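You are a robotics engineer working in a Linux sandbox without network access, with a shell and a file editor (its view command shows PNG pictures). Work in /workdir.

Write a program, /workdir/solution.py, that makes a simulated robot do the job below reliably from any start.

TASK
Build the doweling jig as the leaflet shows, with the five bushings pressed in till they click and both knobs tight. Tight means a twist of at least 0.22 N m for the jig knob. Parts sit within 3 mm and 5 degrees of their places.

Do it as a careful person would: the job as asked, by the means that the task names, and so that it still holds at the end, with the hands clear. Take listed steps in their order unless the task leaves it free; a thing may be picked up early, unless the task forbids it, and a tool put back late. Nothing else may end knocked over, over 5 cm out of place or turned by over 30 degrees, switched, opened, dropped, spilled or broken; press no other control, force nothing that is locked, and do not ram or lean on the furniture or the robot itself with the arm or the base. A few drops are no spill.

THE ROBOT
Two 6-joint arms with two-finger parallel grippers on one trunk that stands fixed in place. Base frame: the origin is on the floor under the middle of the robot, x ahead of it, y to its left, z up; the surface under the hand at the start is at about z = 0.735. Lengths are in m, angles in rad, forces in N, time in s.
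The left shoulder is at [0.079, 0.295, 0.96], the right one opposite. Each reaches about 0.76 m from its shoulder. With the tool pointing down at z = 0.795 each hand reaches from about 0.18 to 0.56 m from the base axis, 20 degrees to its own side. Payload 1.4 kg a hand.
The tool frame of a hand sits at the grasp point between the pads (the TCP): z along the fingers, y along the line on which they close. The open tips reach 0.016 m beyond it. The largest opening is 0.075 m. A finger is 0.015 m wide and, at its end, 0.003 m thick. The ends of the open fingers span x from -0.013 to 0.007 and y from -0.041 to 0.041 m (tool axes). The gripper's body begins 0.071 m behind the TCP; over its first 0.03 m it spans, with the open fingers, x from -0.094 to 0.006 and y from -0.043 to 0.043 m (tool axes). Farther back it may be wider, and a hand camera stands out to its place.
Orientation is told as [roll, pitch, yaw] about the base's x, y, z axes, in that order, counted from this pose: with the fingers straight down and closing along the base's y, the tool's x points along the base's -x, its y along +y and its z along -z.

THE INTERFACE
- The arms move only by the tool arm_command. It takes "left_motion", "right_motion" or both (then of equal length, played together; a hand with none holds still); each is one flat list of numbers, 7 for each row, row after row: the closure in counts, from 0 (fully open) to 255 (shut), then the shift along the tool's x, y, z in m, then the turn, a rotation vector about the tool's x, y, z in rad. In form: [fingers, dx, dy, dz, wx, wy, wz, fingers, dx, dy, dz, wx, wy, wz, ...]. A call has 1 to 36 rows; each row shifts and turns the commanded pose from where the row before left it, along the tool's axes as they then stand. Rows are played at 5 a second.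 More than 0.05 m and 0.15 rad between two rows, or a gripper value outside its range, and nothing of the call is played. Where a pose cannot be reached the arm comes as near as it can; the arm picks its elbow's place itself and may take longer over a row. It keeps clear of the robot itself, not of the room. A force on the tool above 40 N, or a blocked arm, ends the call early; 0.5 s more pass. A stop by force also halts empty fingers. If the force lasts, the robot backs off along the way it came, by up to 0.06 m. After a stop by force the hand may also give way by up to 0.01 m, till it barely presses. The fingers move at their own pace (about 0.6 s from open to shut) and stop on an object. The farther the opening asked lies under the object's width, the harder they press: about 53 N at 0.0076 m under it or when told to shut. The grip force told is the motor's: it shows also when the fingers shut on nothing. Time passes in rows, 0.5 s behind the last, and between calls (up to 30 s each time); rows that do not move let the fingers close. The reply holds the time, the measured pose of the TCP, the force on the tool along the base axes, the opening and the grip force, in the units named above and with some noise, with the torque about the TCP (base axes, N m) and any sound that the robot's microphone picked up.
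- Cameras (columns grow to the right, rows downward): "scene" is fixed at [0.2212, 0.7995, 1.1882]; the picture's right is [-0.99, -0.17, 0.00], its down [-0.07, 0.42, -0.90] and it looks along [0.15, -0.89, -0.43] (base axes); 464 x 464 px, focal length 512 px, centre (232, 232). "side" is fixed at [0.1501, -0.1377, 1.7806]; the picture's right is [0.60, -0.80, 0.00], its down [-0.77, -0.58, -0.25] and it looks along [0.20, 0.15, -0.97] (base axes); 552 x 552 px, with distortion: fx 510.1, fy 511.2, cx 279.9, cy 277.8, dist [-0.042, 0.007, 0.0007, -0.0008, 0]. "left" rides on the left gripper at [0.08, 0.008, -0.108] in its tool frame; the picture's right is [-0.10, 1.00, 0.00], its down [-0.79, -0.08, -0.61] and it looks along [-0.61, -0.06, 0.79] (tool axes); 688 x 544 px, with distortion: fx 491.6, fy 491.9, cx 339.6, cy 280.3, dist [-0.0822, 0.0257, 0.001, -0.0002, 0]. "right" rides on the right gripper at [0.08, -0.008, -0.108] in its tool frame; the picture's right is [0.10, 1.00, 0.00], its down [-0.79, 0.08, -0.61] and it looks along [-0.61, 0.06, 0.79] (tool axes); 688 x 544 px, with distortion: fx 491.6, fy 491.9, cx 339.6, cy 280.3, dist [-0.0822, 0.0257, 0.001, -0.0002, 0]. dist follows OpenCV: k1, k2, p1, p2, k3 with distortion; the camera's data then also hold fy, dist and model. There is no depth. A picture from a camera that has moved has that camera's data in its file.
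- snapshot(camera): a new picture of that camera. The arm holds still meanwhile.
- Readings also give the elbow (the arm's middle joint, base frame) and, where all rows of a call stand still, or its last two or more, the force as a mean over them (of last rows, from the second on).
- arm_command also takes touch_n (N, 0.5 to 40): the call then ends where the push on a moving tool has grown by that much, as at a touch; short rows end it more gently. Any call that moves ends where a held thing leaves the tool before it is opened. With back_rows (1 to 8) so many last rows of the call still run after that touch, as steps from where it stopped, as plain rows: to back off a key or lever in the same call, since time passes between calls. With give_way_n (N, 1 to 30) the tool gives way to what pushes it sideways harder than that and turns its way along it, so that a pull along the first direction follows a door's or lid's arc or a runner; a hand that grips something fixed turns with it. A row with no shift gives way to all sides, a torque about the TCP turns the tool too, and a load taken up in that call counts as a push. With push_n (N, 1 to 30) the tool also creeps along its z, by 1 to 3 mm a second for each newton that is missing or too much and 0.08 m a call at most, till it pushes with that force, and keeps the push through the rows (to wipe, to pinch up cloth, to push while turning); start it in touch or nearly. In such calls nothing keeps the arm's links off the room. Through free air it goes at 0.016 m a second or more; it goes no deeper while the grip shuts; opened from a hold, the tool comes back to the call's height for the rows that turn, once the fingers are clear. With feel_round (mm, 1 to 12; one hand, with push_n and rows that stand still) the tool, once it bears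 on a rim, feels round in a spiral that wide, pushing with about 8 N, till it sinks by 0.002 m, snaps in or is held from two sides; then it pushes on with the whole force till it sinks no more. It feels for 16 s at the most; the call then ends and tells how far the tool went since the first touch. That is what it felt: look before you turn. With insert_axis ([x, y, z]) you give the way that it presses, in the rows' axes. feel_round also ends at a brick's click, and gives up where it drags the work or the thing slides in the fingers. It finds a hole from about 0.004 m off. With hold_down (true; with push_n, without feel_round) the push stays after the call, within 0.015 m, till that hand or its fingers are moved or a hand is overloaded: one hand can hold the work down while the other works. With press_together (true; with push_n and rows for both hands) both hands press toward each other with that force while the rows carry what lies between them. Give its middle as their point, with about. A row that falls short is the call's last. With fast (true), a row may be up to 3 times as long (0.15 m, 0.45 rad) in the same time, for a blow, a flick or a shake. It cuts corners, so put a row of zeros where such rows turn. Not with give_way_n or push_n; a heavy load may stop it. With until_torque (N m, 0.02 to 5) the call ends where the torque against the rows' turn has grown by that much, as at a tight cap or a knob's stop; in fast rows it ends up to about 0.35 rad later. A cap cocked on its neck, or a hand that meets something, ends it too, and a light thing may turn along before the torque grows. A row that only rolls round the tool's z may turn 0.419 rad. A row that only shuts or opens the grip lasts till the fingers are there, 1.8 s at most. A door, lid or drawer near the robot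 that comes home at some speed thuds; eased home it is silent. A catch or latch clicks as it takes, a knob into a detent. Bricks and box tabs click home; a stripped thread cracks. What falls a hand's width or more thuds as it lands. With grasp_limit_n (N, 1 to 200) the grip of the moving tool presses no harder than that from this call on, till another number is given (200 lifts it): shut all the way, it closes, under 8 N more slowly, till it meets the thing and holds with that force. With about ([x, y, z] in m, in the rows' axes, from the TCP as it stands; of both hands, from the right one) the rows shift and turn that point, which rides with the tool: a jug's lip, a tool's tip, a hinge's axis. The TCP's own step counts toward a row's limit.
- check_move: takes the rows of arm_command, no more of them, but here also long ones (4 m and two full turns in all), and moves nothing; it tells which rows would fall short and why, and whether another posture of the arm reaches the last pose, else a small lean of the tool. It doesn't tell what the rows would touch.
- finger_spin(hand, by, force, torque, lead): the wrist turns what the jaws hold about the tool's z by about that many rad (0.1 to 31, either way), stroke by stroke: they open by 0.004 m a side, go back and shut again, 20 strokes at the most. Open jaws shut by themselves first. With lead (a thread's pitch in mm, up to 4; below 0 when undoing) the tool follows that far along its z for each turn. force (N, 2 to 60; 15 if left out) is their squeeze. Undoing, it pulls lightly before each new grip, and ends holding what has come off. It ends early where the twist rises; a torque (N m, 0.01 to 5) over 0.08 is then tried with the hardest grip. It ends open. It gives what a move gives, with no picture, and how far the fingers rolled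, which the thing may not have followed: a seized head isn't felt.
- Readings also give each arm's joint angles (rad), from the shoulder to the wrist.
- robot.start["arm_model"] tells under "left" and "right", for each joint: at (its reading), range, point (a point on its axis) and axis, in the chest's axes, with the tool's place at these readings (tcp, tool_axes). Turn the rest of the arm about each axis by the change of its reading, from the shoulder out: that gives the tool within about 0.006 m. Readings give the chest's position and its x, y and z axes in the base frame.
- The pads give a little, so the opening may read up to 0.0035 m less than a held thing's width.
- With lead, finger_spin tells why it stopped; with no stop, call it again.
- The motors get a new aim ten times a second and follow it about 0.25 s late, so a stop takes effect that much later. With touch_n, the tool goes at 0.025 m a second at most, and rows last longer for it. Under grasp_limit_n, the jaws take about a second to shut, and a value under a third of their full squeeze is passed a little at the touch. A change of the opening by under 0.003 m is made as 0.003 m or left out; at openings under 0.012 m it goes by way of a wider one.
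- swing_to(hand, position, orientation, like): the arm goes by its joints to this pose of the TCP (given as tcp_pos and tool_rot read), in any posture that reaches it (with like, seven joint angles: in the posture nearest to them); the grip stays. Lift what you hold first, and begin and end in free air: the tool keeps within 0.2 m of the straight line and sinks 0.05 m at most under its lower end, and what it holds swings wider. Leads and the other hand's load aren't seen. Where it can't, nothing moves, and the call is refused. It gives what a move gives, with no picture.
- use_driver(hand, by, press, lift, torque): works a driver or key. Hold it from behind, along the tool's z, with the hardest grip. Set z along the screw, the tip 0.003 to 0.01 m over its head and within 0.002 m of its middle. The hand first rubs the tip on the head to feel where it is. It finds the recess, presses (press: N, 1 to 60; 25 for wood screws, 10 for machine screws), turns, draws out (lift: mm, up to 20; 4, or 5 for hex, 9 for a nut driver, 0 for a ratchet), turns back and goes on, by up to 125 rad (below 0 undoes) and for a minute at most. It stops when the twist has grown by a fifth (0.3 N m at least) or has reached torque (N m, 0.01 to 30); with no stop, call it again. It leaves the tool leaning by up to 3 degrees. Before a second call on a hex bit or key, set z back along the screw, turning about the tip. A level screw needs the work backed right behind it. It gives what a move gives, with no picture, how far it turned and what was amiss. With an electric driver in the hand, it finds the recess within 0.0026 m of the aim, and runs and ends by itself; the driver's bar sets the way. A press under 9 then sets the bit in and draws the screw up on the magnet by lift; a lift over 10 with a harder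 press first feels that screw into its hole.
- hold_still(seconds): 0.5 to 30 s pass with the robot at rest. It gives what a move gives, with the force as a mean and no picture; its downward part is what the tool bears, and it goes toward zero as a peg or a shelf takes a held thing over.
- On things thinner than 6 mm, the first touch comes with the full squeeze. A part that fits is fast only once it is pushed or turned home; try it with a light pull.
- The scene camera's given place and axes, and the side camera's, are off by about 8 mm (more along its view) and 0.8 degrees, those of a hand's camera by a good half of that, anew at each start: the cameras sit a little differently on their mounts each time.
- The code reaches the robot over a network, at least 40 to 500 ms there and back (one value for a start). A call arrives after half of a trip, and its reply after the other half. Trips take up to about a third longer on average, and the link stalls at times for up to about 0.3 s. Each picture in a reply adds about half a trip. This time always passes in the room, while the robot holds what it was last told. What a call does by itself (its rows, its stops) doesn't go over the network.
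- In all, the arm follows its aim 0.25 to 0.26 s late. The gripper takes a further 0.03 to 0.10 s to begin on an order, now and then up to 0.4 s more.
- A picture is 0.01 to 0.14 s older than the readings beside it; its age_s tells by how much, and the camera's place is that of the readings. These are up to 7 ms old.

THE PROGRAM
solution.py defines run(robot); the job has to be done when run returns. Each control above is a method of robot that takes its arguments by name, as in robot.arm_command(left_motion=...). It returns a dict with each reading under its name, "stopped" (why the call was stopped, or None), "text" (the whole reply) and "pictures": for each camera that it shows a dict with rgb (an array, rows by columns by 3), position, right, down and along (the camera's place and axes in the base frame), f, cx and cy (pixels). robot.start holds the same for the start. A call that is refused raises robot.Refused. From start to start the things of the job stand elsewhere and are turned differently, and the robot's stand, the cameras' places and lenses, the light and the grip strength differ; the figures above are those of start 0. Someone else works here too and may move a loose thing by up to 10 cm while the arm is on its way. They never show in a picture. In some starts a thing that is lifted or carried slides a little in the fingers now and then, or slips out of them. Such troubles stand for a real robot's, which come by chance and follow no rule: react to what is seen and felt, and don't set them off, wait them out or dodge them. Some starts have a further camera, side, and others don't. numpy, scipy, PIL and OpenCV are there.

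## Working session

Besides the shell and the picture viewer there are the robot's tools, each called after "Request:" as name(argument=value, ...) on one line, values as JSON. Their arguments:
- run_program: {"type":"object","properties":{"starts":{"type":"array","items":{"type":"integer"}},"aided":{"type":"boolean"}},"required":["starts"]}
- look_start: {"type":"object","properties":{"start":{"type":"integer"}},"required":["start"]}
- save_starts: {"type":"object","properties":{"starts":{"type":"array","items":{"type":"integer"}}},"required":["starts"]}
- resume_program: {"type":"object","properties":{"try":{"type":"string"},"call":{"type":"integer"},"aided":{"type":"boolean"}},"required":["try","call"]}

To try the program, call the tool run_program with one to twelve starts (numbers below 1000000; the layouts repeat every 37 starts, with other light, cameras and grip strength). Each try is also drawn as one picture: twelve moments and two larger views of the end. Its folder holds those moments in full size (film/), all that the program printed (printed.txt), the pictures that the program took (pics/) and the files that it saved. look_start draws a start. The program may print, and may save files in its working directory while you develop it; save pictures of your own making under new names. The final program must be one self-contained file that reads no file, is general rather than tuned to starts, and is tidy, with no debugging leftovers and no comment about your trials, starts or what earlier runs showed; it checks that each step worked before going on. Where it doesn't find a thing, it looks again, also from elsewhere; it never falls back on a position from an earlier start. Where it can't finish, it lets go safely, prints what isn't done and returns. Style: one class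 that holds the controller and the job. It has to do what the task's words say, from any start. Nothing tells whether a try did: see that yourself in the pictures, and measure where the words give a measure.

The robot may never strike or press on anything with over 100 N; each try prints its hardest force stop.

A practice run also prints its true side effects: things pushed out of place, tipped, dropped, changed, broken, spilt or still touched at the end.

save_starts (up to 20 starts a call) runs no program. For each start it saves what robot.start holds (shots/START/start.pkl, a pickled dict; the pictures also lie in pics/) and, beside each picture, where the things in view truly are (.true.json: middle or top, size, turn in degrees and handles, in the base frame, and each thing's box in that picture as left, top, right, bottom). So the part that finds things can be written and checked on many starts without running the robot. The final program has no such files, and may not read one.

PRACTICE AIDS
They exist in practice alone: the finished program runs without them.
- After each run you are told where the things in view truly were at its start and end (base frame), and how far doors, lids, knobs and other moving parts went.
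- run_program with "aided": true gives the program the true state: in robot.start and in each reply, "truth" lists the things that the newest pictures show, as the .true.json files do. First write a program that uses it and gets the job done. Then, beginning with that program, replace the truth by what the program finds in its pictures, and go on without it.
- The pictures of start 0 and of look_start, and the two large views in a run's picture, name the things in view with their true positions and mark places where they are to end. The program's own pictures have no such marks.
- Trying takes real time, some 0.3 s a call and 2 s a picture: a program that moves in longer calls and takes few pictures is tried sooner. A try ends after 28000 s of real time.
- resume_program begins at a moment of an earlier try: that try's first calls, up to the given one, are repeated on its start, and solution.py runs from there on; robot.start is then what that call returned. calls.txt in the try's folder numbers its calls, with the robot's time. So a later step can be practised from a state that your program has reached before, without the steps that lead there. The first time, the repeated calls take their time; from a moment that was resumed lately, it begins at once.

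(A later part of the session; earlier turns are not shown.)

```bash
cd /workdir; ls dev tmp | head -100; wc -l dev/*.py; cat mk.sh; cat tmp/ed.py
```

```text
dev:
a_geom.py
b_shapes.py
base.py
c_parts.py
d_image.py
e1.py
e2.py
e3.py
e_class.py
f_find.py
g_move.py
h_plan.py
i_act.py
j_job.py
lab.py
shapefit.py
vis0.py
x_bias.py
x_full.py
x_hyst.py
x_probe.py
x_servo.py
x_survey.py
x_topple.py
x_try.py
z_dev.py

tmp:
T.pkl
a.png
a.txt
b.txt
b1.py
bedmove.py
c1.py
c2.py
c3.py
c4.py
c5.py
cal1.py
cal_005_start6.pkl
cmp.py
crop.py
d1.pkl
d2.pkl
data
db.npy
db.py
db2.py
dev_ctx10
dev_ctx11
dev_ctx4
dev_ctx5
dev_ctx6
dev_ctx7
dev_ctx8
dev_ctx9
dims.py
e1.py
e10.py
e11.py
e12.py
e13.py
e14.py
e2.py
e3.py
e4.py
e5.py
e6.py
e7.py
e70.py
e71.py
e72.py
e73.py
e74.py
e75.py
e76.py
e77.py
e78.py
e8.py
e9.py
ed.py
ev.py
ev_a_0.pkl
ev_a_1.pkl
ev_all_0.pkl
ev_all_1.pkl
ev_b_0.pkl
ev_b_1.pkl
ev_base_0.pkl
ev_base_1.pkl
ev_c_0.pkl
ev_c_1.pkl
ev_d_0.pkl
ev_d_1.pkl
ev_n7_0.pkl
ev_n7_1.pkl
evf.py
evr.sh
   169 dev/a_geom.py
   124 dev/b_shapes.py
    72 dev/base.py
   258 dev/c_parts.py
   168 dev/d_image.py
    15 dev/e1.py
    30 dev/e2.py
    31 dev/e3.py
   284 dev/e_class.py
   218 dev/f_find.py
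   160 dev/g_move.py
   144 dev/h_plan.py
   410 dev/i_act.py
   108 dev/j_job.py
    73 dev/lab.py
    40 dev/shapefit.py
   102 dev/vis0.py
     5 dev/x_bias.py
     6 dev/x_full.py
    12 dev/x_hyst.py
    16 dev/x_probe.py
    26 dev/x_servo.py
    14 dev/x_survey.py
    32 dev/x_topple.py
    53 dev/x_try.py
   131 dev/z_dev.py
  2701 total
#!/bin/bash
# mk.sh [x_name]: core + dev helpers + experiment
cd /workdir; cat dev/[a-m]_*.py dev/z_dev.py dev/$1.py > solution.py; python3 -m py_compile solution.py
def sub(f,a,b,n=1):
    p='/workdir/dev/'+f; s=open(p).read()
    assert s.count(a)>=1 and (n==0 or s.count(a)==n),(f,s.count(a),a[:70])
    open(p,'w').write(s.replace(a,b))
def between(f,a,b,new):
    p='/workdir/dev/'+f; s=open(p).read(); assert s.count(a)==1,(f,s.count(a),a); i=s.index(a); j=s.index(b,i+1) if b else len(s)
    open(p,'w').write(s[:i]+new+s[j:])
```

```bash
cd /workdir; cat dev/a_geom.py dev/b_shapes.py dev/c_parts.py
```

```text
from contextlib import suppress
from copy import deepcopy
from itertools import product
from types import SimpleNamespace as Record

import cv2
import numpy as np
from scipy.spatial.transform import Rotation

MM = 1e-3
DEG = np.pi / 180
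UP = np.array([0.0, 0.0, 1.0])
TABLE = 0.735
HANDS = ("left", "right")
SIDE = {"left": 1.0, "right": -1.0}

# ---------------------------------------------------------------- poses (4 x 4)


def rot_x(a):
    c, s = np.cos(a), np.sin(a)
    return np.array([[1, 0, 0], [0, c, -s], [0, s, c]])


def rot_y(a):
    c, s = np.cos(a), np.sin(a)
    return np.array([[c, 0, s], [0, 1, 0], [-s, 0, c]])


def rot_z(a):
    c, s = np.cos(a), np.sin(a)
    return np.array([[c, -s, 0], [s, c, 0], [0, 0, 1]])


def rot(vector):
    return cv2.Rodrigues(np.asarray(vector, float))[0]


def rot_vector(matrix):
    return Rotation.from_matrix(matrix).as_rotvec()


def pose(position=(0, 0, 0), axes=np.eye(3)):
    out = np.eye(4)
    out[:3, :3], out[:3, 3] = axes, position
    return out


def inverse(frame):
    return pose(-frame[:3, :3].T @ frame[:3, 3], frame[:3, :3].T)


def place(frame, points):
    return np.asarray(points) @ frame[:3, :3].T + frame[:3, 3]


def local(frame, points):
    return (np.asarray(points) - frame[:3, 3]) @ frame[:3, :3]


def shifted(frame, offset):
    return pose(offset) @ frame


def twisted(frame, twist):
    """The frame shifted by twist[:3] and turned about its own origin by twist[3:]."""
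    return pose(frame[:3, 3] + twist[:3], rot(twist[3:]) @ frame[:3, :3])


def turned(frame, centre, angle):
    """The frame turned about the vertical through a point."""
    return pose(centre, rot_z(angle)) @ shifted(frame, -np.asarray(centre))


def twist_between(a, b):
    return np.r_[b[:3, 3] - a[:3, 3], rot_vector(b[:3, :3] @ a[:3, :3].T)]


def heading(vector):
    return np.arctan2(vector[1], vector[0])


def wrap(angle, period=2 * np.pi):
    return (angle + period / 2) % period - period / 2


def norm(vector):
    return float(np.linalg.norm(vector))


# ---------------------------------------------------------------- the arms

DOWN = np.diag([-1.0, 1.0, -1.0])
LINKS = np.array([[20, 0, 0], [0, 0, 264], [245, 0, 60], [0, 0, -74], [0, 0, 0], [-44, 0, -166.3]]) * MM
JOINT_LOW = np.array([-2.5, -1.535, -1.535, -3.106, -1.535, -2.059])
JOINT_HIGH = np.array([2.5, 2.059, 1.483, -0.035, 1.535, 2.059])
STIFFNESS = np.array([80, 80, 80, 10, 10, 10])
FOREARM, ELBOW_BEND = np.hypot(0.245, 0.06), np.arctan2(0.245, 0.06)


def shoulder(hand):
    return np.array([0.06, 0.3 * SIDE[hand], 0.96])


def chain(hand, joints, trunk=np.eye(4)):
    """The tool's pose, and a point on and the direction of each joint's axis."""
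    at, axes, points, directions = place(trunk, shoulder(hand)), trunk[:3, :3], [], []
    for turn, axis, angle, link in zip((rot_z, rot_y, rot_y, rot_y, rot_x, rot_z), (2, 1, 1, 1, 0, 2), joints, LINKS):
        axes = axes @ turn(angle)
        points.append(at)
        directions.append(axes[:, axis])
        at = at + axes @ link
    return pose(at, axes @ DOWN), np.array(points), np.array(directions)


def solve_joints(hand, tools):
    """Elbow-up joint angles for one or many tool poses; past its reach the arm is stretched out."""
    axes = tools[..., :3, :3] @ DOWN
    x, y, z = np.moveaxis(tools[..., :3, 3] - axes @ LINKS[5] - shoulder(hand), -1, 0)
    swing = np.arctan2(y, x)
    cos, sin = np.cos(swing)[..., None], np.sin(swing)[..., None]
    ahead, aside = cos * axes[..., 0, :] + sin * axes[..., 1, :], cos * axes[..., 1, :] - sin * axes[..., 0, :]
    pitch = np.arctan2(ahead[..., 2], axes[..., 2, 2])
    out, up, upper = np.hypot(x, y) - LINKS[0, 0] - LINKS[3, 2] * np.sin(pitch), z - LINKS[3, 2] * np.cos(pitch), LINKS[1, 2]
    bend = np.arccos(np.clip((out**2 + up**2 - upper**2 - FOREARM**2) / (2 * upper * FOREARM), -1, 1))
    lift = np.arctan2(out, up) - np.arctan2(FOREARM * np.sin(bend), upper + FOREARM * np.cos(bend))
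    elbow = bend - ELBOW_BEND
    return np.stack([swing, lift, elbow, pitch - lift - elbow, np.arcsin(np.clip(-aside[..., 2], -1, 1)),
                     np.arctan2(aside[..., 0], aside[..., 1])], -1)


def joint_margin(joints):
    """How far (rad) each posture is from a joint's end or a stretched elbow."""
    return np.minimum(np.minimum(joints - JOINT_LOW, JOINT_HIGH - joints).min(-1), 0.4 * (joints[..., 2] + ELBOW_BEND).clip(0)**2)


def within_range(hand, tool):
    return chain(hand, np.clip(solve_joints(hand, tool), JOINT_LOW + 0.05, JOINT_HIGH - 0.05))[0]


# An arm's calibration: 6 joint zero errors, the camera's shift and turn on its mount, 5 gains for the sag
# of the joints under the arm's weight, the play that the 6 joints have taken up, and the trunk's shift and lean.
MOUNT, PLAY, TRUNK = slice(6, 12), slice(17, 23), slice(23, 29)
JOINT_PLAY = np.array([0.15, 0.08, 0.1, 0.2, 0.2, 0.25]) * DEG
CALIBRATION_MEAN = np.r_[np.zeros(12), np.array([0.04, 0.2, 0.25, 0.25, 0.3]) * DEG, np.zeros(12)]
CALIBRATION_SPREAD = np.r_[np.full(6, 2.2 * DEG), np.full(3, 5.5 * MM), np.full(3, 0.45 * DEG),
                           np.array([0.03, 0.1, 0.1, 0.2, 0.2]) * DEG, JOINT_PLAY,
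                           np.full(3, 0.8 * MM), np.full(3, 0.15 * DEG)]
SHARED_SPREAD = np.r_[np.zeros(TRUNK.start + 2), 3 * MM, 1.2 * DEG, 1.2 * DEG, 0]
CHEST = pose((0, 0, 0.96))


def error_basis(hand, joints):
    """The matrix that turns a calibration into the joints' errors in this posture."""
    tool, points, directions = chain(hand, joints)
    weights = ((points[1] + points[2]) / 2, 11.8), ((points[2] + points[3]) / 2, 9.8), (points[3], 4.4), \
        (points[4], 3.9), (place(tool, (-0.044, 0, -0.11)), 6.9)
    load = [sum(w * ((at[0] - points[j, 0]) * directions[j, 1] - (at[1] - points[j, 1]) * directions[j, 0])
                for at, w in weights[j - 1:]) for j in (1, 3, 4)]
    basis = np.eye(6, TRUNK.stop) + np.eye(6, TRUNK.stop, PLAY.start)
    basis[[1, 3, 4, 3, 4], 12 + np.arange(5)] = load[0], np.tanh(load[1] / 0.1), np.tanh(load[2] / 0.1), *load[1:]
    return basis


def screws(at, axes):
    """Shifts along and turns about these axes through a point, as motions (v, w) of the base frame."""
    return np.block([[axes, np.cross(at, axes.T).T], [np.zeros((3, 3)), axes]])


# ---------------------------------------------------------------- shapes (given in mm)


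def block(length, width, bottom, top):
    return Record(kind="block", low=np.array([-length / 2, -width / 2, bottom]) * MM,
                  high=np.array([length / 2, width / 2, top]) * MM)


def drum(diameter, bottom, top, x=0, y=0, rims=(True, True), lobes=0):
    return Record(kind="drum", at=np.array([x, y]) * MM, radius=diameter / 2 * MM, bottom=bottom * MM, top=top * MM,
                  rims=rims, lobes=lobes * MM)


def ring(diameter, z, x=0, y=0, facing=1):
    return Record(kind="ring", at=np.array([x, y]) * MM, radius=diameter / 2 * MM, z=z * MM, facing=facing)


def outline(shape, eye, step):
    """Points and tangents of the edges of a shape that face the eye, all in the shape's frame."""
    points, tangents = [], []

    def line(a, b):
        count = max(2, int(norm(b - a) / step))
        points.append(a + (np.arange(count)[:, None] + 0.5) / count * (b - a))
        tangents.append(np.tile((b - a) / norm(b - a), (count, 1)))

    for solid in shape:
        if solid.kind == "block":
            ends = np.array([solid.low, solid.high])
            faces = np.array([eye < solid.low, eye > solid.high])
            for a, b, c in (0, 1, 2), (1, 2, 0), (2, 0, 1):
                for i, j in np.ndindex(2, 2):
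                    if faces[i, b] or faces[j, c]:
                        edge = ends.copy()
                        edge[:, b], edge[:, c] = ends[i, b], ends[j, c]
                        line(*edge)
            continue
        angle = np.linspace(0, 2 * np.pi, max(12, int(7 * solid.radius / step)), endpoint=False)
        out, along = np.c_[np.cos(angle), np.sin(angle), 0 * angle], np.c_[-np.sin(angle), np.cos(angle), 0 * angle]
        if solid.kind == "ring":
            if (eye[2] - solid.z) * solid.facing > 0.2 * norm(eye - (*solid.at, solid.z)):
                points.append(out * solid.radius + (*solid.at, solid.z))
                tangents.append(along)
            continue
        radius = solid.radius + solid.lobes * np.cos(5 * angle)[:, None]
        along = along * radius - out * 5 * solid.lobes * np.sin(5 * angle)[:, None]
        rim, along = out * radius + (*solid.at, 0), along / np.linalg.norm(along, axis=1, keepdims=True)
        wall = (eye[0] - rim[:, 0]) * along[:, 1] > (eye[1] - rim[:, 1]) * along[:, 0]
        for z, cap, drawn in zip((solid.bottom, solid.top), (eye[2] < solid.bottom, eye[2] > solid.top), solid.rims):
            if drawn:
                points.append(rim[wall | cap] + z * UP)
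                tangents.append(along[wall | cap])
        away = eye[:2] - solid.at
        if not solid.lobes and norm(away) > 0.25 * abs(eye[2] - solid.top) + solid.radius:
            for a in heading(away) + np.array([-1, 1]) * np.arccos(solid.radius / norm(away)):
                foot = solid.at + solid.radius * np.array([np.cos(a), np.sin(a)])
                line(np.r_[foot, solid.bottom], np.r_[foot, solid.top])
    return np.vstack(points), np.vstack(tangents)


def edges_from(shape, eye, step):
    """The part of the outline that the shape itself does not hide, evenly spaced as the eye sees it."""
    points, tangents = outline(shape, eye, step)
    kept = np.flatnonzero(~crossed(shape, points, eye))
    sights = (points[kept] - eye) / np.linalg.norm(points[kept] - eye, axis=1, keepdims=True)
    crowd = np.exp((sights @ sights.T - 1) / (0.45 * step / norm(eye))**2).sum(1)
    kept = kept[np.diff(np.floor(np.cumsum(np.minimum(1.2 / crowd, 1))), prepend=0) > 0]
    return points[kept], tangents[kept]


def points_on(shape):
    return np.vstack([outline(shape, eye, 0.008)[0] for eye in (UP, -UP)])


def corners_of(solid):
    """Points whose hull is a block or a drum."""
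    if solid.kind == "block":
        return np.array(list(product(*zip(solid.low, solid.high))))
    angle = np.arange(20) * np.pi / 10
    rim = solid.at + (solid.radius + solid.lobes * np.cos(5 * angle))[:, None] * np.c_[np.cos(angle), np.sin(angle)]
    return np.c_[np.tile(rim, (2, 1)), np.repeat((solid.bottom, solid.top), len(rim))]


def crossed(shape, points, eye, grow=-0.4 * MM):
    """Which of the lines of sight from these points to the eye pass through the shape."""
    sight = eye - points
    sight[abs(sight) < 1e-9] = 1e-9
    hit = np.zeros(len(points), bool)
    for solid in shape:
        if solid.kind == "block":
            a, b = (solid.low - grow - points) / sight, (solid.high + grow - points) / sight
            enter, leave = np.minimum(a, b).max(1), np.maximum(a, b).min(1)
        elif solid.kind == "drum":
            a, b = (solid.bottom - grow - points[:, 2]) / sight[:, 2], (solid.top + grow - points[:, 2]) / sight[:, 2]
            off, flat = points[:, :2] - solid.at, sight[:, :2]
            square = (flat**2).sum(1)
            middle = -(off * flat).sum(1) / square
            radius = solid.radius + grow
            if solid.lobes:
                where = off + flat * b[:, None]
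                radius = radius + solid.lobes * np.cos(5 * np.arctan2(where[:, 1], where[:, 0]))
            half = np.sqrt(np.maximum(middle**2 - ((off**2).sum(1) - radius**2) / square, 0))
            enter, leave = np.maximum(np.minimum(a, b), middle - half), np.minimum(np.maximum(a, b), middle + half)
        else:
            continue
        hit |= np.minimum(leave, 1) > np.maximum(enter, 0) + 1e-7
    return hit


def distance_to(shape, points):
    """Distance from each point to the shape (negative inside)."""
    best = np.full(len(points), np.inf)
    for solid in shape:
        if solid.kind == "block":
            gap = np.maximum(solid.low - points, points - solid.high)
        elif solid.kind == "drum":
            gap = np.c_[np.hypot(*(points[:, :2] - solid.at).T) - solid.radius - solid.lobes,
                        np.maximum(solid.bottom - points[:, 2], points[:, 2] - solid.top)]
        else:
            continue
        best = np.minimum(best, np.linalg.norm(np.maximum(gap, 0), axis=1) + np.minimum(gap.max(1), 0))
    return best


# ---------------------------------------------------------------- the jig and the gripper

BED_TOP, BAR_TOP, STUD_TOP, STUD_X, STUD_Y = 32, 92, 109, 110, -7.5
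HEAD, SHANK = 10, 17
PEGS = (-55, 28.5), (55, 28.5), (-70, -1.5), (-70, -27.5)
BAR_HOLES = (-110, 9.1), (-62, 11.4), (-33, 14.4), (0, 17.4), (33, 14.4), (62, 11.4), (110, 9.1)


def bushing(head, shank, bore):
    return [drum(head, 0, HEAD - 0.7, rims=(True, False)), drum(shank, 1.5 - SHANK, 0, rims=(False, True)),
            drum(shank - 1.6, -SHANK, 0.5 - SHANK, rims=(True, False)), drum(head - 1.4, HEAD - 0.7, HEAD, rims=(False, True)),
            ring(bore + 1.4, HEAD), ring(bore, -SHANK, facing=-1)]


SHAPES = {
    "bed": [block(279.2, 109.1, 4.3, BED_TOP - 0.3)]
    + [drum(7.8, *span, x, STUD_Y) for x in (-STUD_X, STUD_X) for span in ((BED_TOP, BAR_TOP), (BAR_TOP, STUD_TOP))]
    + [drum(8, BED_TOP, BED_TOP + 10, x, y, rims=(True, False)) for x, y in PEGS],
    "holder": [block(124, 84, 0, 26)],
    "leaflet": [block(100, 450, 0, 305)],
    "bar": [block(259.8, 37.9, 0, 19.9)] + [ring(bore, z, x, facing=side) for z, side in ((20, 1), (0, -1)) for x, bore in BAR_HOLES],
    "fence": [block(169.7, 19.8, 0, 31.9)] + [ring(8.5, 0, x, facing=-1) for x in (-55, 55)],
    "stop": [block(47.8, 21.8, 0, 27.8)] + [ring(8.5, 0, x, facing=-1) for x in (-13, 13)],
    "spacer": [drum(29.9, 0, 39.9), ring(8.9, 39.9), ring(8.9, 0, facing=-1)],
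    "washer": [drum(25.9, 0, 8), ring(8.7, 8), ring(8.7, 0, facing=-1)],
    "knob": [drum(35.2, 13.3, 25.6, lobes=2.75), drum(21.5, 0, 13.3)],
    "small bushing": bushing(16.9, 10.8, 6.2),
    "medium bushing": bushing(19.9, 13.8, 8.2),
    "large bushing": bushing(22.9, 16.8, 10.2),
}

RADIUS = {kind: np.linalg.norm(points_on(shape), axis=1).max() for kind, shape in SHAPES.items()}
HEADS = {"small bushing": 17, "medium bushing": 20, "large bushing": 23}
FOOTPRINTS = {"bar": (0.262, 0.04), "holder": (0.126, 0.086), "fence": (0.172, 0.026)}
# The ranges of each kind's lightness, redness and yellowness against the bench.
COLOURS = {
    "bar": (0.1, 0.7, -0.08, 0.1, -0.05, 0.2), "holder": (0, 0.5, -0.05, 0.25, 0.15, 0.45),
    "fence": (-1.2, -0.25, 0.15, 0.45, 0.1, 0.4), "stop": (-0.9, -0.05, 0.4, 0.8, 0.1, 0.4),
    "spacer": (-0.55, 0.05, 0.17, 0.45, 0.42, 0.9), "washer": (-0.4, 0.7, -0.06, 0.07, -0.06, 0.1),
    "knob": (-1.3, -0.15, -0.05, 0.1, -0.05, 0.13), "small bushing": (-0.8, 0.3, 0.05, 0.33, 0.2, 1.5),
    "medium bushing": (-0.45, 0.6, -0.05, 0.08, -0.05, 0.12), "large bushing": (-1.8, -0.6, -0.08, 0.08, -0.13, 0.06),
}
# What tells a block's top from its bottom (mm): the ticks on the bar, and the peg holes under the fence and the stop.
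MARKS = {"bar": [(x, y, 20) for x in (-62, -33, 0, 33, 62) for y in (-16, 16)],
         "fence": [(-55, 0, 0), (55, 0, 0)], "stop": [(-13, 0, 0), (13, 0, 0)]}
PLINTH = [block(360, 860, 792, 857)]

# A finger in the tool's frame (mm): for each z, how far its back lies outside of its pad, and the x of its heel.
FINGER_Z = np.array([-56, -50, -30, -13, 0, 5, 10, 16])
FINGER_BACK = np.array([22, 21.74, 13.45, 6.4, 4.09, 3.26, 2.42, 0.38])
FINGER_HEEL = np.array([-70, -64, -45.56, -30.1, -19.8, -15.94, -11.1, -5.35])
FINGER_FRONT, FINGER_TIP = 7, 16
OPEN = 0.075


def finger_corners(width, side):
    y = side * (width / 2 / MM + np.r_[FINGER_BACK, 0 * FINGER_Z, 0 * FINGER_Z])
    return np.c_[np.r_[np.full(2 * len(FINGER_Z), FINGER_FRONT), FINGER_HEEL], y, np.tile(FINGER_Z, 3)] * MM


def finger_edges(width):
    """Points and tangents of the edges of the open fingers that the hand's camera sees."""
    back, heel = np.linspace(13, -48, 30), np.linspace(15, -28, 22)
    lines = [np.c_[FINGER_FRONT + 0 * back, np.interp(back, FINGER_Z, FINGER_BACK), back],
             np.c_[np.interp(heel, FINGER_Z, FINGER_HEEL), np.interp(heel, [-30, -10, 5], [1.58, 0.32, 0]), heel],
             np.linspace((4, 0, FINGER_TIP), (-5, 0, FINGER_TIP), 6)]
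    lines = [(line * MM + (0, width / 2, 0)) * (1, side, 1) for line in lines for side in (-1, 1)]
    return np.vstack(lines), np.vstack([np.gradient(line, axis=0) for line in lines])


def gripper_points(width):
    """Points on the hand in the tool's frame, and the room that each of them needs."""
    z = np.array([16, 10, 4, -3, -11, -19, -27, -36, -45, -54])
    back, heel = np.interp(z, (-50, 10, FINGER_TIP), FINGER_BACK[[1, -2, -1]]), FINGER_HEEL[-1] - FINGER_TIP + z
    finger = np.vstack([np.c_[FINGER_FRONT + share * (heel - FINGER_FRONT), width / 2 / MM + out * back, z]
                        for share, out in ((0, 0), (0, 1), (0.33, 1), (0.67, 1), (1, 1), (1, 0))])
    finger = np.vstack([finger, [(x, width / 2 / MM + out, -63) for x in (-94, -78) for out in (4, 22)]])
    palm = [(x, y, -71) for x in np.linspace(-82, 7, 6) for y in np.linspace(-43, 43, 6)]
    sides = [(x, y, -95) for x in (-82, -38, 7) for y in (-43, 43)] + [(-82, 0, -112), (20, 0, -122), (45, 0, -122)]
    camera = [(x, y, z) for x, z in ((70, -115), (90, -101), (104, -120), (85, -134)) for y in (-20, 0, 20)]
    wrist = [(-44 + r * np.cos(a), r * np.sin(a), z) for a in np.arange(8) * np.pi / 4 for r, z in ((30, -135), (80, -195))]
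    groups = finger, finger * (1, -1, 1), palm, sides, camera, wrist
    slack = 2 * [np.interp(finger[:, 2], (-56, -12, 16), (6, 2.5, 1.5))] + [np.full(len(group), 10) for group in groups[2:]]
    return np.vstack(groups) * MM, np.concatenate(slack) * MM


def retreat(tools, aslant):
    """The way in which open fingers clear what lies between them: along themselves, or as steeply as their gap allows."""
    return -tools[..., :3, 2] if aslant else UP - tools[..., :3, 1] * tools[..., 2:3, 1]


def grips(width, height, pad, floor, turns=(0, 180), leans=range(-50, 36, 5), offsets=(0,), rolls=(0,), least=-3):
    """Ways to hold a part (mm and degrees), as the tool's pose in the part's frame: the pad's point (x, z) lies
    at this height on the part's axis, or higher if the fingertips would be below the floor. A block may be taken with
    the hand rolled about its length; it then tips into line with the pads as they close. In a good grip the
    opening reads at least so much less than the width."""
    hold, take, opening, cost = [], [], [], []
    for turn, lean, offset, roll in product(turns, leans, offsets, rolls):
        axes = rot_z(turn * DEG) @ rot_y(lean * DEG) @ DOWN
        at = (offset, 0, height) - axes @ (pad[0], 0, pad[1])
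        tips = min(axes[2] @ (x, 0, FINGER_TIP) for x in (FINGER_FRONT, FINGER_HEEL[-1]))
        at[2], middle = max(at[2], floor + abs(roll) / 4 - tips), pose((0, 0, height * MM))
        opening.append(((width + 2 * (height - at[2] - tips) * np.sin(abs(roll) * DEG)) * MM + 2 * GAP) / np.cos(roll * DEG))
        hold.append(pose(at * MM, axes))
        take.append(middle @ pose(axes=rot_x(roll * DEG)) @ inverse(middle) @ hold[-1])
        cost.append((offset / 100)**2 + abs(roll) / 8)
    return Record(width=np.full(len(hold), width * MM), least=np.full(len(hold), least * MM), firm=np.full(len(hold), True),
                  hold=np.array(hold), take=np.array(take), opening=np.array(opening), cost=np.array(cost))


def showing_ends(grip, half, top):
    """Makes those grips on a long part dear in which the hand's camera sees neither of its ends."""
    sights = np.array([local(hold, np.array([(-half, 0, top), (half, 0, top)]) * MM) for hold in grip.hold]) - (0.08, 0, -0.108)
    grip.cost += np.clip((abs(np.arctan2(-sights[..., 0], sights[..., 2]) / DEG - 30).min(1) - 13) / 3, 0, 2.5)
    return grip


def rest(grip, height=0, tip=0, centre=0, step=360, period=360, spin=0):
    """A way to lie on the bench, spun about the own z and tipped about y: its frame, the turns about the vertical that
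    look different, and its grips. A tipped part keeps the grips that come from above, raised as the bench demands."""
    frame = pose((-centre * MM, 0, TABLE + height * MM), rot_y(tip * DEG) @ rot_z(spin * DEG))
    if tip:
        tools = frame @ grip.hold
        tips = np.array([(x * MM, side * (grip.opening[0] / 2 + MM), FINGER_TIP * MM)
                         for x in (FINGER_FRONT, FINGER_HEEL[-1]) for side in (-1, 1)])
        lift = np.maximum(TABLE + MM - tools[:, 2, 3] - (tools[:, 2, :3] @ tips.T).min(1), 0)
        back = lift * -tools[:, 2, 2]
        grip.hold[:, :3, 3] += lift[:, None] * frame[2, :3]
        grip.take, grip.cost = grip.hold, 3 * abs(tools[:, 2, 1]) + lift / (1.2 * MM)
        kept = (back < 2.3 * MM) & (lift < 4 * MM) & (tools[:, 2, 2] < -0.35) & (abs(tools[:, 2, 1]) < 0.55)
        grip = Record(**{name: values[kept] for name, values in vars(grip).items()})
    return Record(frame=frame, turns=wrap(np.arange(0, period, step), period) * DEG, grip=grip)


def upside_down(width, height, top, turns, period):
    """On its head. The hand cannot turn the part quite onto its side; it is let go short of that, and tips over."""
    leans, alike = np.array([-50, -45, -40, -35, 35, 40]), [wrap(turn - side, period) + side for side in (0, 180) for turn in turns]
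    way = rest(grips(width, height, (0.5, 12), -99, np.tile(turns, 2), 180 + leans), top, 180, 0, 12, period)
    way.grip.hold = grips(width, height, (0.5, 12), -99, alike, 180 + 1.5 * leans).hold
    return way


def block_rests(kind, upright):
    """Upright, on its end, on either side and upside down. A toppled block is taken near an end, and turned over by
    way of standing on its other end."""
    size, ways = (SHAPES[kind][0].high - SHAPES[kind][0].low) / MM, [upright]
    for axes in rot_y(-np.pi / 2), rot_x(np.pi / 2), rot_x(-np.pi / 2), rot_x(np.pi):
        length, width, height = abs(axes) @ size
        frame = pose(height / 2 * MM * UP, axes) @ pose(-size[2] / 2 * MM * UP)
        grip = grips(width, height - 10, (-2, 7), 2.5, leans=range(-60, 61, 10), offsets=(10 - length / 2, length / 2 - 10))
        grip.take = inverse(frame) @ grip.take
        grip.hold = np.array([pose(axes=rot_z(np.pi * (take[0, 3] < 0))) @ take for take in grip.take])
        ways.append(Record(frame=shifted(frame, TABLE * UP), turns=upright.turns, grip=grip))
    return ways


def bushing_rests(head):
    """On its side, on its shank and on its head. On its side it is taken square across the head or, only to move it,
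    by the shank, askew or from end to end."""
    side = rest(grips(head, 5, (0.5, 11.5), -9, ACROSS, ANY_LEAN, least=0.5), 0.491 * head, 79, -3.5, 15)
    others = [rest(grips(head - 6, -10, (0.5, 12), -99, ACROSS, ANY_LEAN), 0.491 * head, 79, -3.5).grip]
    for width, x, turns in (head + 3, 8.5, (15, 30, 150, 165)), (29, 0, (60, 75, 90, 105, 120)):
        others.append(grips(width, 5, (0.5, 12), 1.5, np.r_[turns, np.add(turns, 180)]))
        others[-1].hold = others[-1].take = inverse(side.frame) @ pose((x * MM, 0, TABLE)) @ others[-1].hold
    for loose in others:
        loose.cost, loose.firm = loose.cost + 1 + 4 * (loose is others[0]), ~loose.firm
        side.grip = Record(**{name: np.concatenate([values, getattr(loose, name)]) for name, values in vars(side.grip).items()})
    standing = rest(grips(head, 5, (0.5, 10), -9, ALL_ROUND, range(-55, 36, 5)), SHANK)
    return [side, standing, upside_down(head - 6, -8, HEAD, ALL_ROUND, 1)]


GAP, LET_GO, HOVER, SWEEP, PUSH = np.array([4, 3, 45, 2.5, 40]) * MM
DEAR, DETOUR = 4.0, 1.5
ALL_ROUND, ACROSS, LOBES = range(0, 360, 15), np.add.outer((0, 180), range(-30, 31, 10)).ravel(), range(18, 360, 36)
ANY_LEAN, ROLLS = range(-180, 180, 5), (0, -6, 6, -12, 12, -18, 18, -25, 25, -32, 32)
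# The ways in which each kind can rest, the usual one first.
RESTS = {
    "bar": block_rests("bar", rest(grips(38, 11, (-2, 8), 2.5, offsets=(0, -16, 16, -47, 47)), step=15, period=180)),
    "fence": block_rests("fence", rest(showing_ends(grips(20, 22, (-2, 6), 9, (0, 180), range(-55, 36, 5),
                                                          (0, -20, 20, -40, 40, -68, 68), ROLLS), 85, 32), step=15, period=180)),
    "stop": block_rests("stop", rest(grips(22, 19, (-2, 7), 8, rolls=ROLLS), step=12, period=180)),
    "spacer": [rest(grips(30, 27, (-2, 6), 12, ALL_ROUND)), rest(grips(30, 24, (-1, 9), -99, ACROSS, ANY_LEAN), 15, 90, 20, 15, 180)],
    "holder": [rest(None)],
    "washer": [rest(grips(26, 4, (0.5, 12), 1.5, ALL_ROUND))],
    "knob": [rest(grips(38, 20, (-1, 8), 8, LOBES), step=12, period=72),
             *(rest(grips(38, 20, (-1, 8), -99, LOBES, ANY_LEAN), height, tip, -15, 15, spin=spin)
               for height, tip in ((8.7, -54), (20, -90)) for spin in (0, 24, 48)),
             upside_down(21.5, 5, 25.6, LOBES, 72)],
    **{kind: bushing_rests(head) for kind, head in HEADS.items()},
}
RESTS["large bushing"].insert(0, RESTS["large bushing"].pop(1))
KNOB_HOLDS = grips(38, 20, (-1, 8), 8, (0,), range(-40, 31, 10)).hold
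PITCH, TIGHT, ARC_STEP = 1.25 * MM, 0.45, 6 * DEG
# The spread of a held part's pose in the tool's frame: as it was taken, after a slide, and after a long one.
HOLD_SPREADS = np.array([[0.8, 0.4, 0.8, 0.4, 0.5, 0.4], [3, 0.5, 3, 1, 8, 1], [6, 1, 6, 4, 20, 4]]) * np.repeat([MM, DEG], 3)


def laid_out(way, spot):
    """The frames of a thing that rests this way over a spot (x, y, height above the bench)."""
    return np.array([pose(spot, rot_z(turn)) @ way.frame for turn in way.turns])


def rest_of(part):
    return max(RESTS[part.kind], key=lambda way: way.frame[2, :3] @ part.frame[2, :3])


def leading_points(kind):
    """The points of a part that first meet its hole, pegs or studs."""
    if kind in ("bar", "fence", "stop"):
        return np.array([(0.75 * RADIUS[kind] * side, 0, 0) for side in (-1, 1)])
    return np.array([(0, 0, -SHANK * MM * (kind in HEADS))])


def facing(spot, yaws, leans):
    """Poses of the tool at a spot, for all these turns and leans (degrees)."""
    return np.array([pose(spot, rot_z(yaw * DEG) @ rot_y(lean * DEG) @ DOWN) for yaw, lean in product(yaws, leans)])


def poking(leans, rolls=(0,)):
    """Poses of the shut hand, so leaned and rolled (degrees), that have the fingertips' lowest point at the origin."""
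    tools = np.concatenate([facing((0, 0, 0), ALL_ROUND, leans) @ pose(axes=rot_x(roll * DEG)) for roll in rolls])
    corners = np.array([(x, 0, FINGER_TIP) for x in (FINGER_FRONT, FINGER_HEEL[-1])]) * MM
    lowest = np.exp(-tools[:, 2, :3] @ corners.T / MM)
    return tools @ np.array([pose(-tip) for tip in lowest @ corners / lowest.sum(1, keepdims=True)])


def new_seat(kind, x, y, z, entry, turns=ALL_ROUND, proud=0):
    """A part's place in the bed's frame (mm), from how far above it is guided, its equally good turns, and how much
    higher it rests till it is pressed or screwed home."""
    return Record(kind=kind, frames=np.array([pose(np.array([x, y, z]) * MM, rot_z(turn * DEG)) for turn in turns]),
                  entry=entry * MM, proud=proud * MM, part=None, frame=None, done=False)


def seats():
    """The places of the parts, in the order of the leaflet."""
    ends = -STUD_X, STUD_X
    return [new_seat("stop", -70, -14.5, BED_TOP, 14, (90, 270)), new_seat("fence", 0, 28.5, BED_TOP, 14, (0, 180)),
            *(new_seat("spacer", x, STUD_Y, BED_TOP, STUD_TOP - BED_TOP) for x in ends),
            new_seat("bar", 0, STUD_Y, BAR_TOP - 20, STUD_TOP - BAR_TOP + 20, (0, 180)),
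            *(new_seat(size + " bushing", x, STUD_Y, BAR_TOP, SHANK, proud=2) for size, x in
              (("small", -62), ("medium", -33), ("large", 0), ("medium", 33), ("small", 62))),
            *(new_seat("washer", x, STUD_Y, BAR_TOP, STUD_TOP - BAR_TOP) for x in ends),
            *(new_seat("knob", x, STUD_Y, BAR_TOP + 8, STUD_TOP - BAR_TOP - 8, range(0, 360, 12), 7) for x in ends)]


# Where the hands go to look over the bench: x, y, z, lean and turn.
LOOKOUTS = {
    "left": ((0.35, 0.33, 1.01, -0.35, -1.3), (0.4, 0.31, 0.98, 0.15, -1.3), (0.36, 0.19, 1.03, -0.3, -1.3),
             (0.36, 0.09, 1.01, -0.15, -1.2), (0.46, 0.08, 0.97, -0.25, 0.1), (0.45, 0.16, 0.99, 0.3, 1.6)),
    "right": ((0.42, -0.39, 0.98, -0.25, 1.3), (0.44, -0.29, 0.98, -0.15, 1.4), (0.42, -0.16, 1.0, 0.25, -1.6),
              (0.46, -0.27, 0.97, -0.05, -1.6), (0.39, -0.41, 0.97, 0.05, -1.7), (0.39, -0.39, 0.99, 0.25, -1.9)),
}
SURVEY_OFFSETS = (0, 0, 0), (-0.04, 0.04, 0.02), (-0.02, -0.05, 0.03), (0.03, 0.02, -0.02)
MIDDLE = np.array([0.46, -0.14, TABLE])
SURE, LIKELY, FAINT = 0.52, 0.42, 0.28
PLAIN, MARKED = 0.08, 0.2
```

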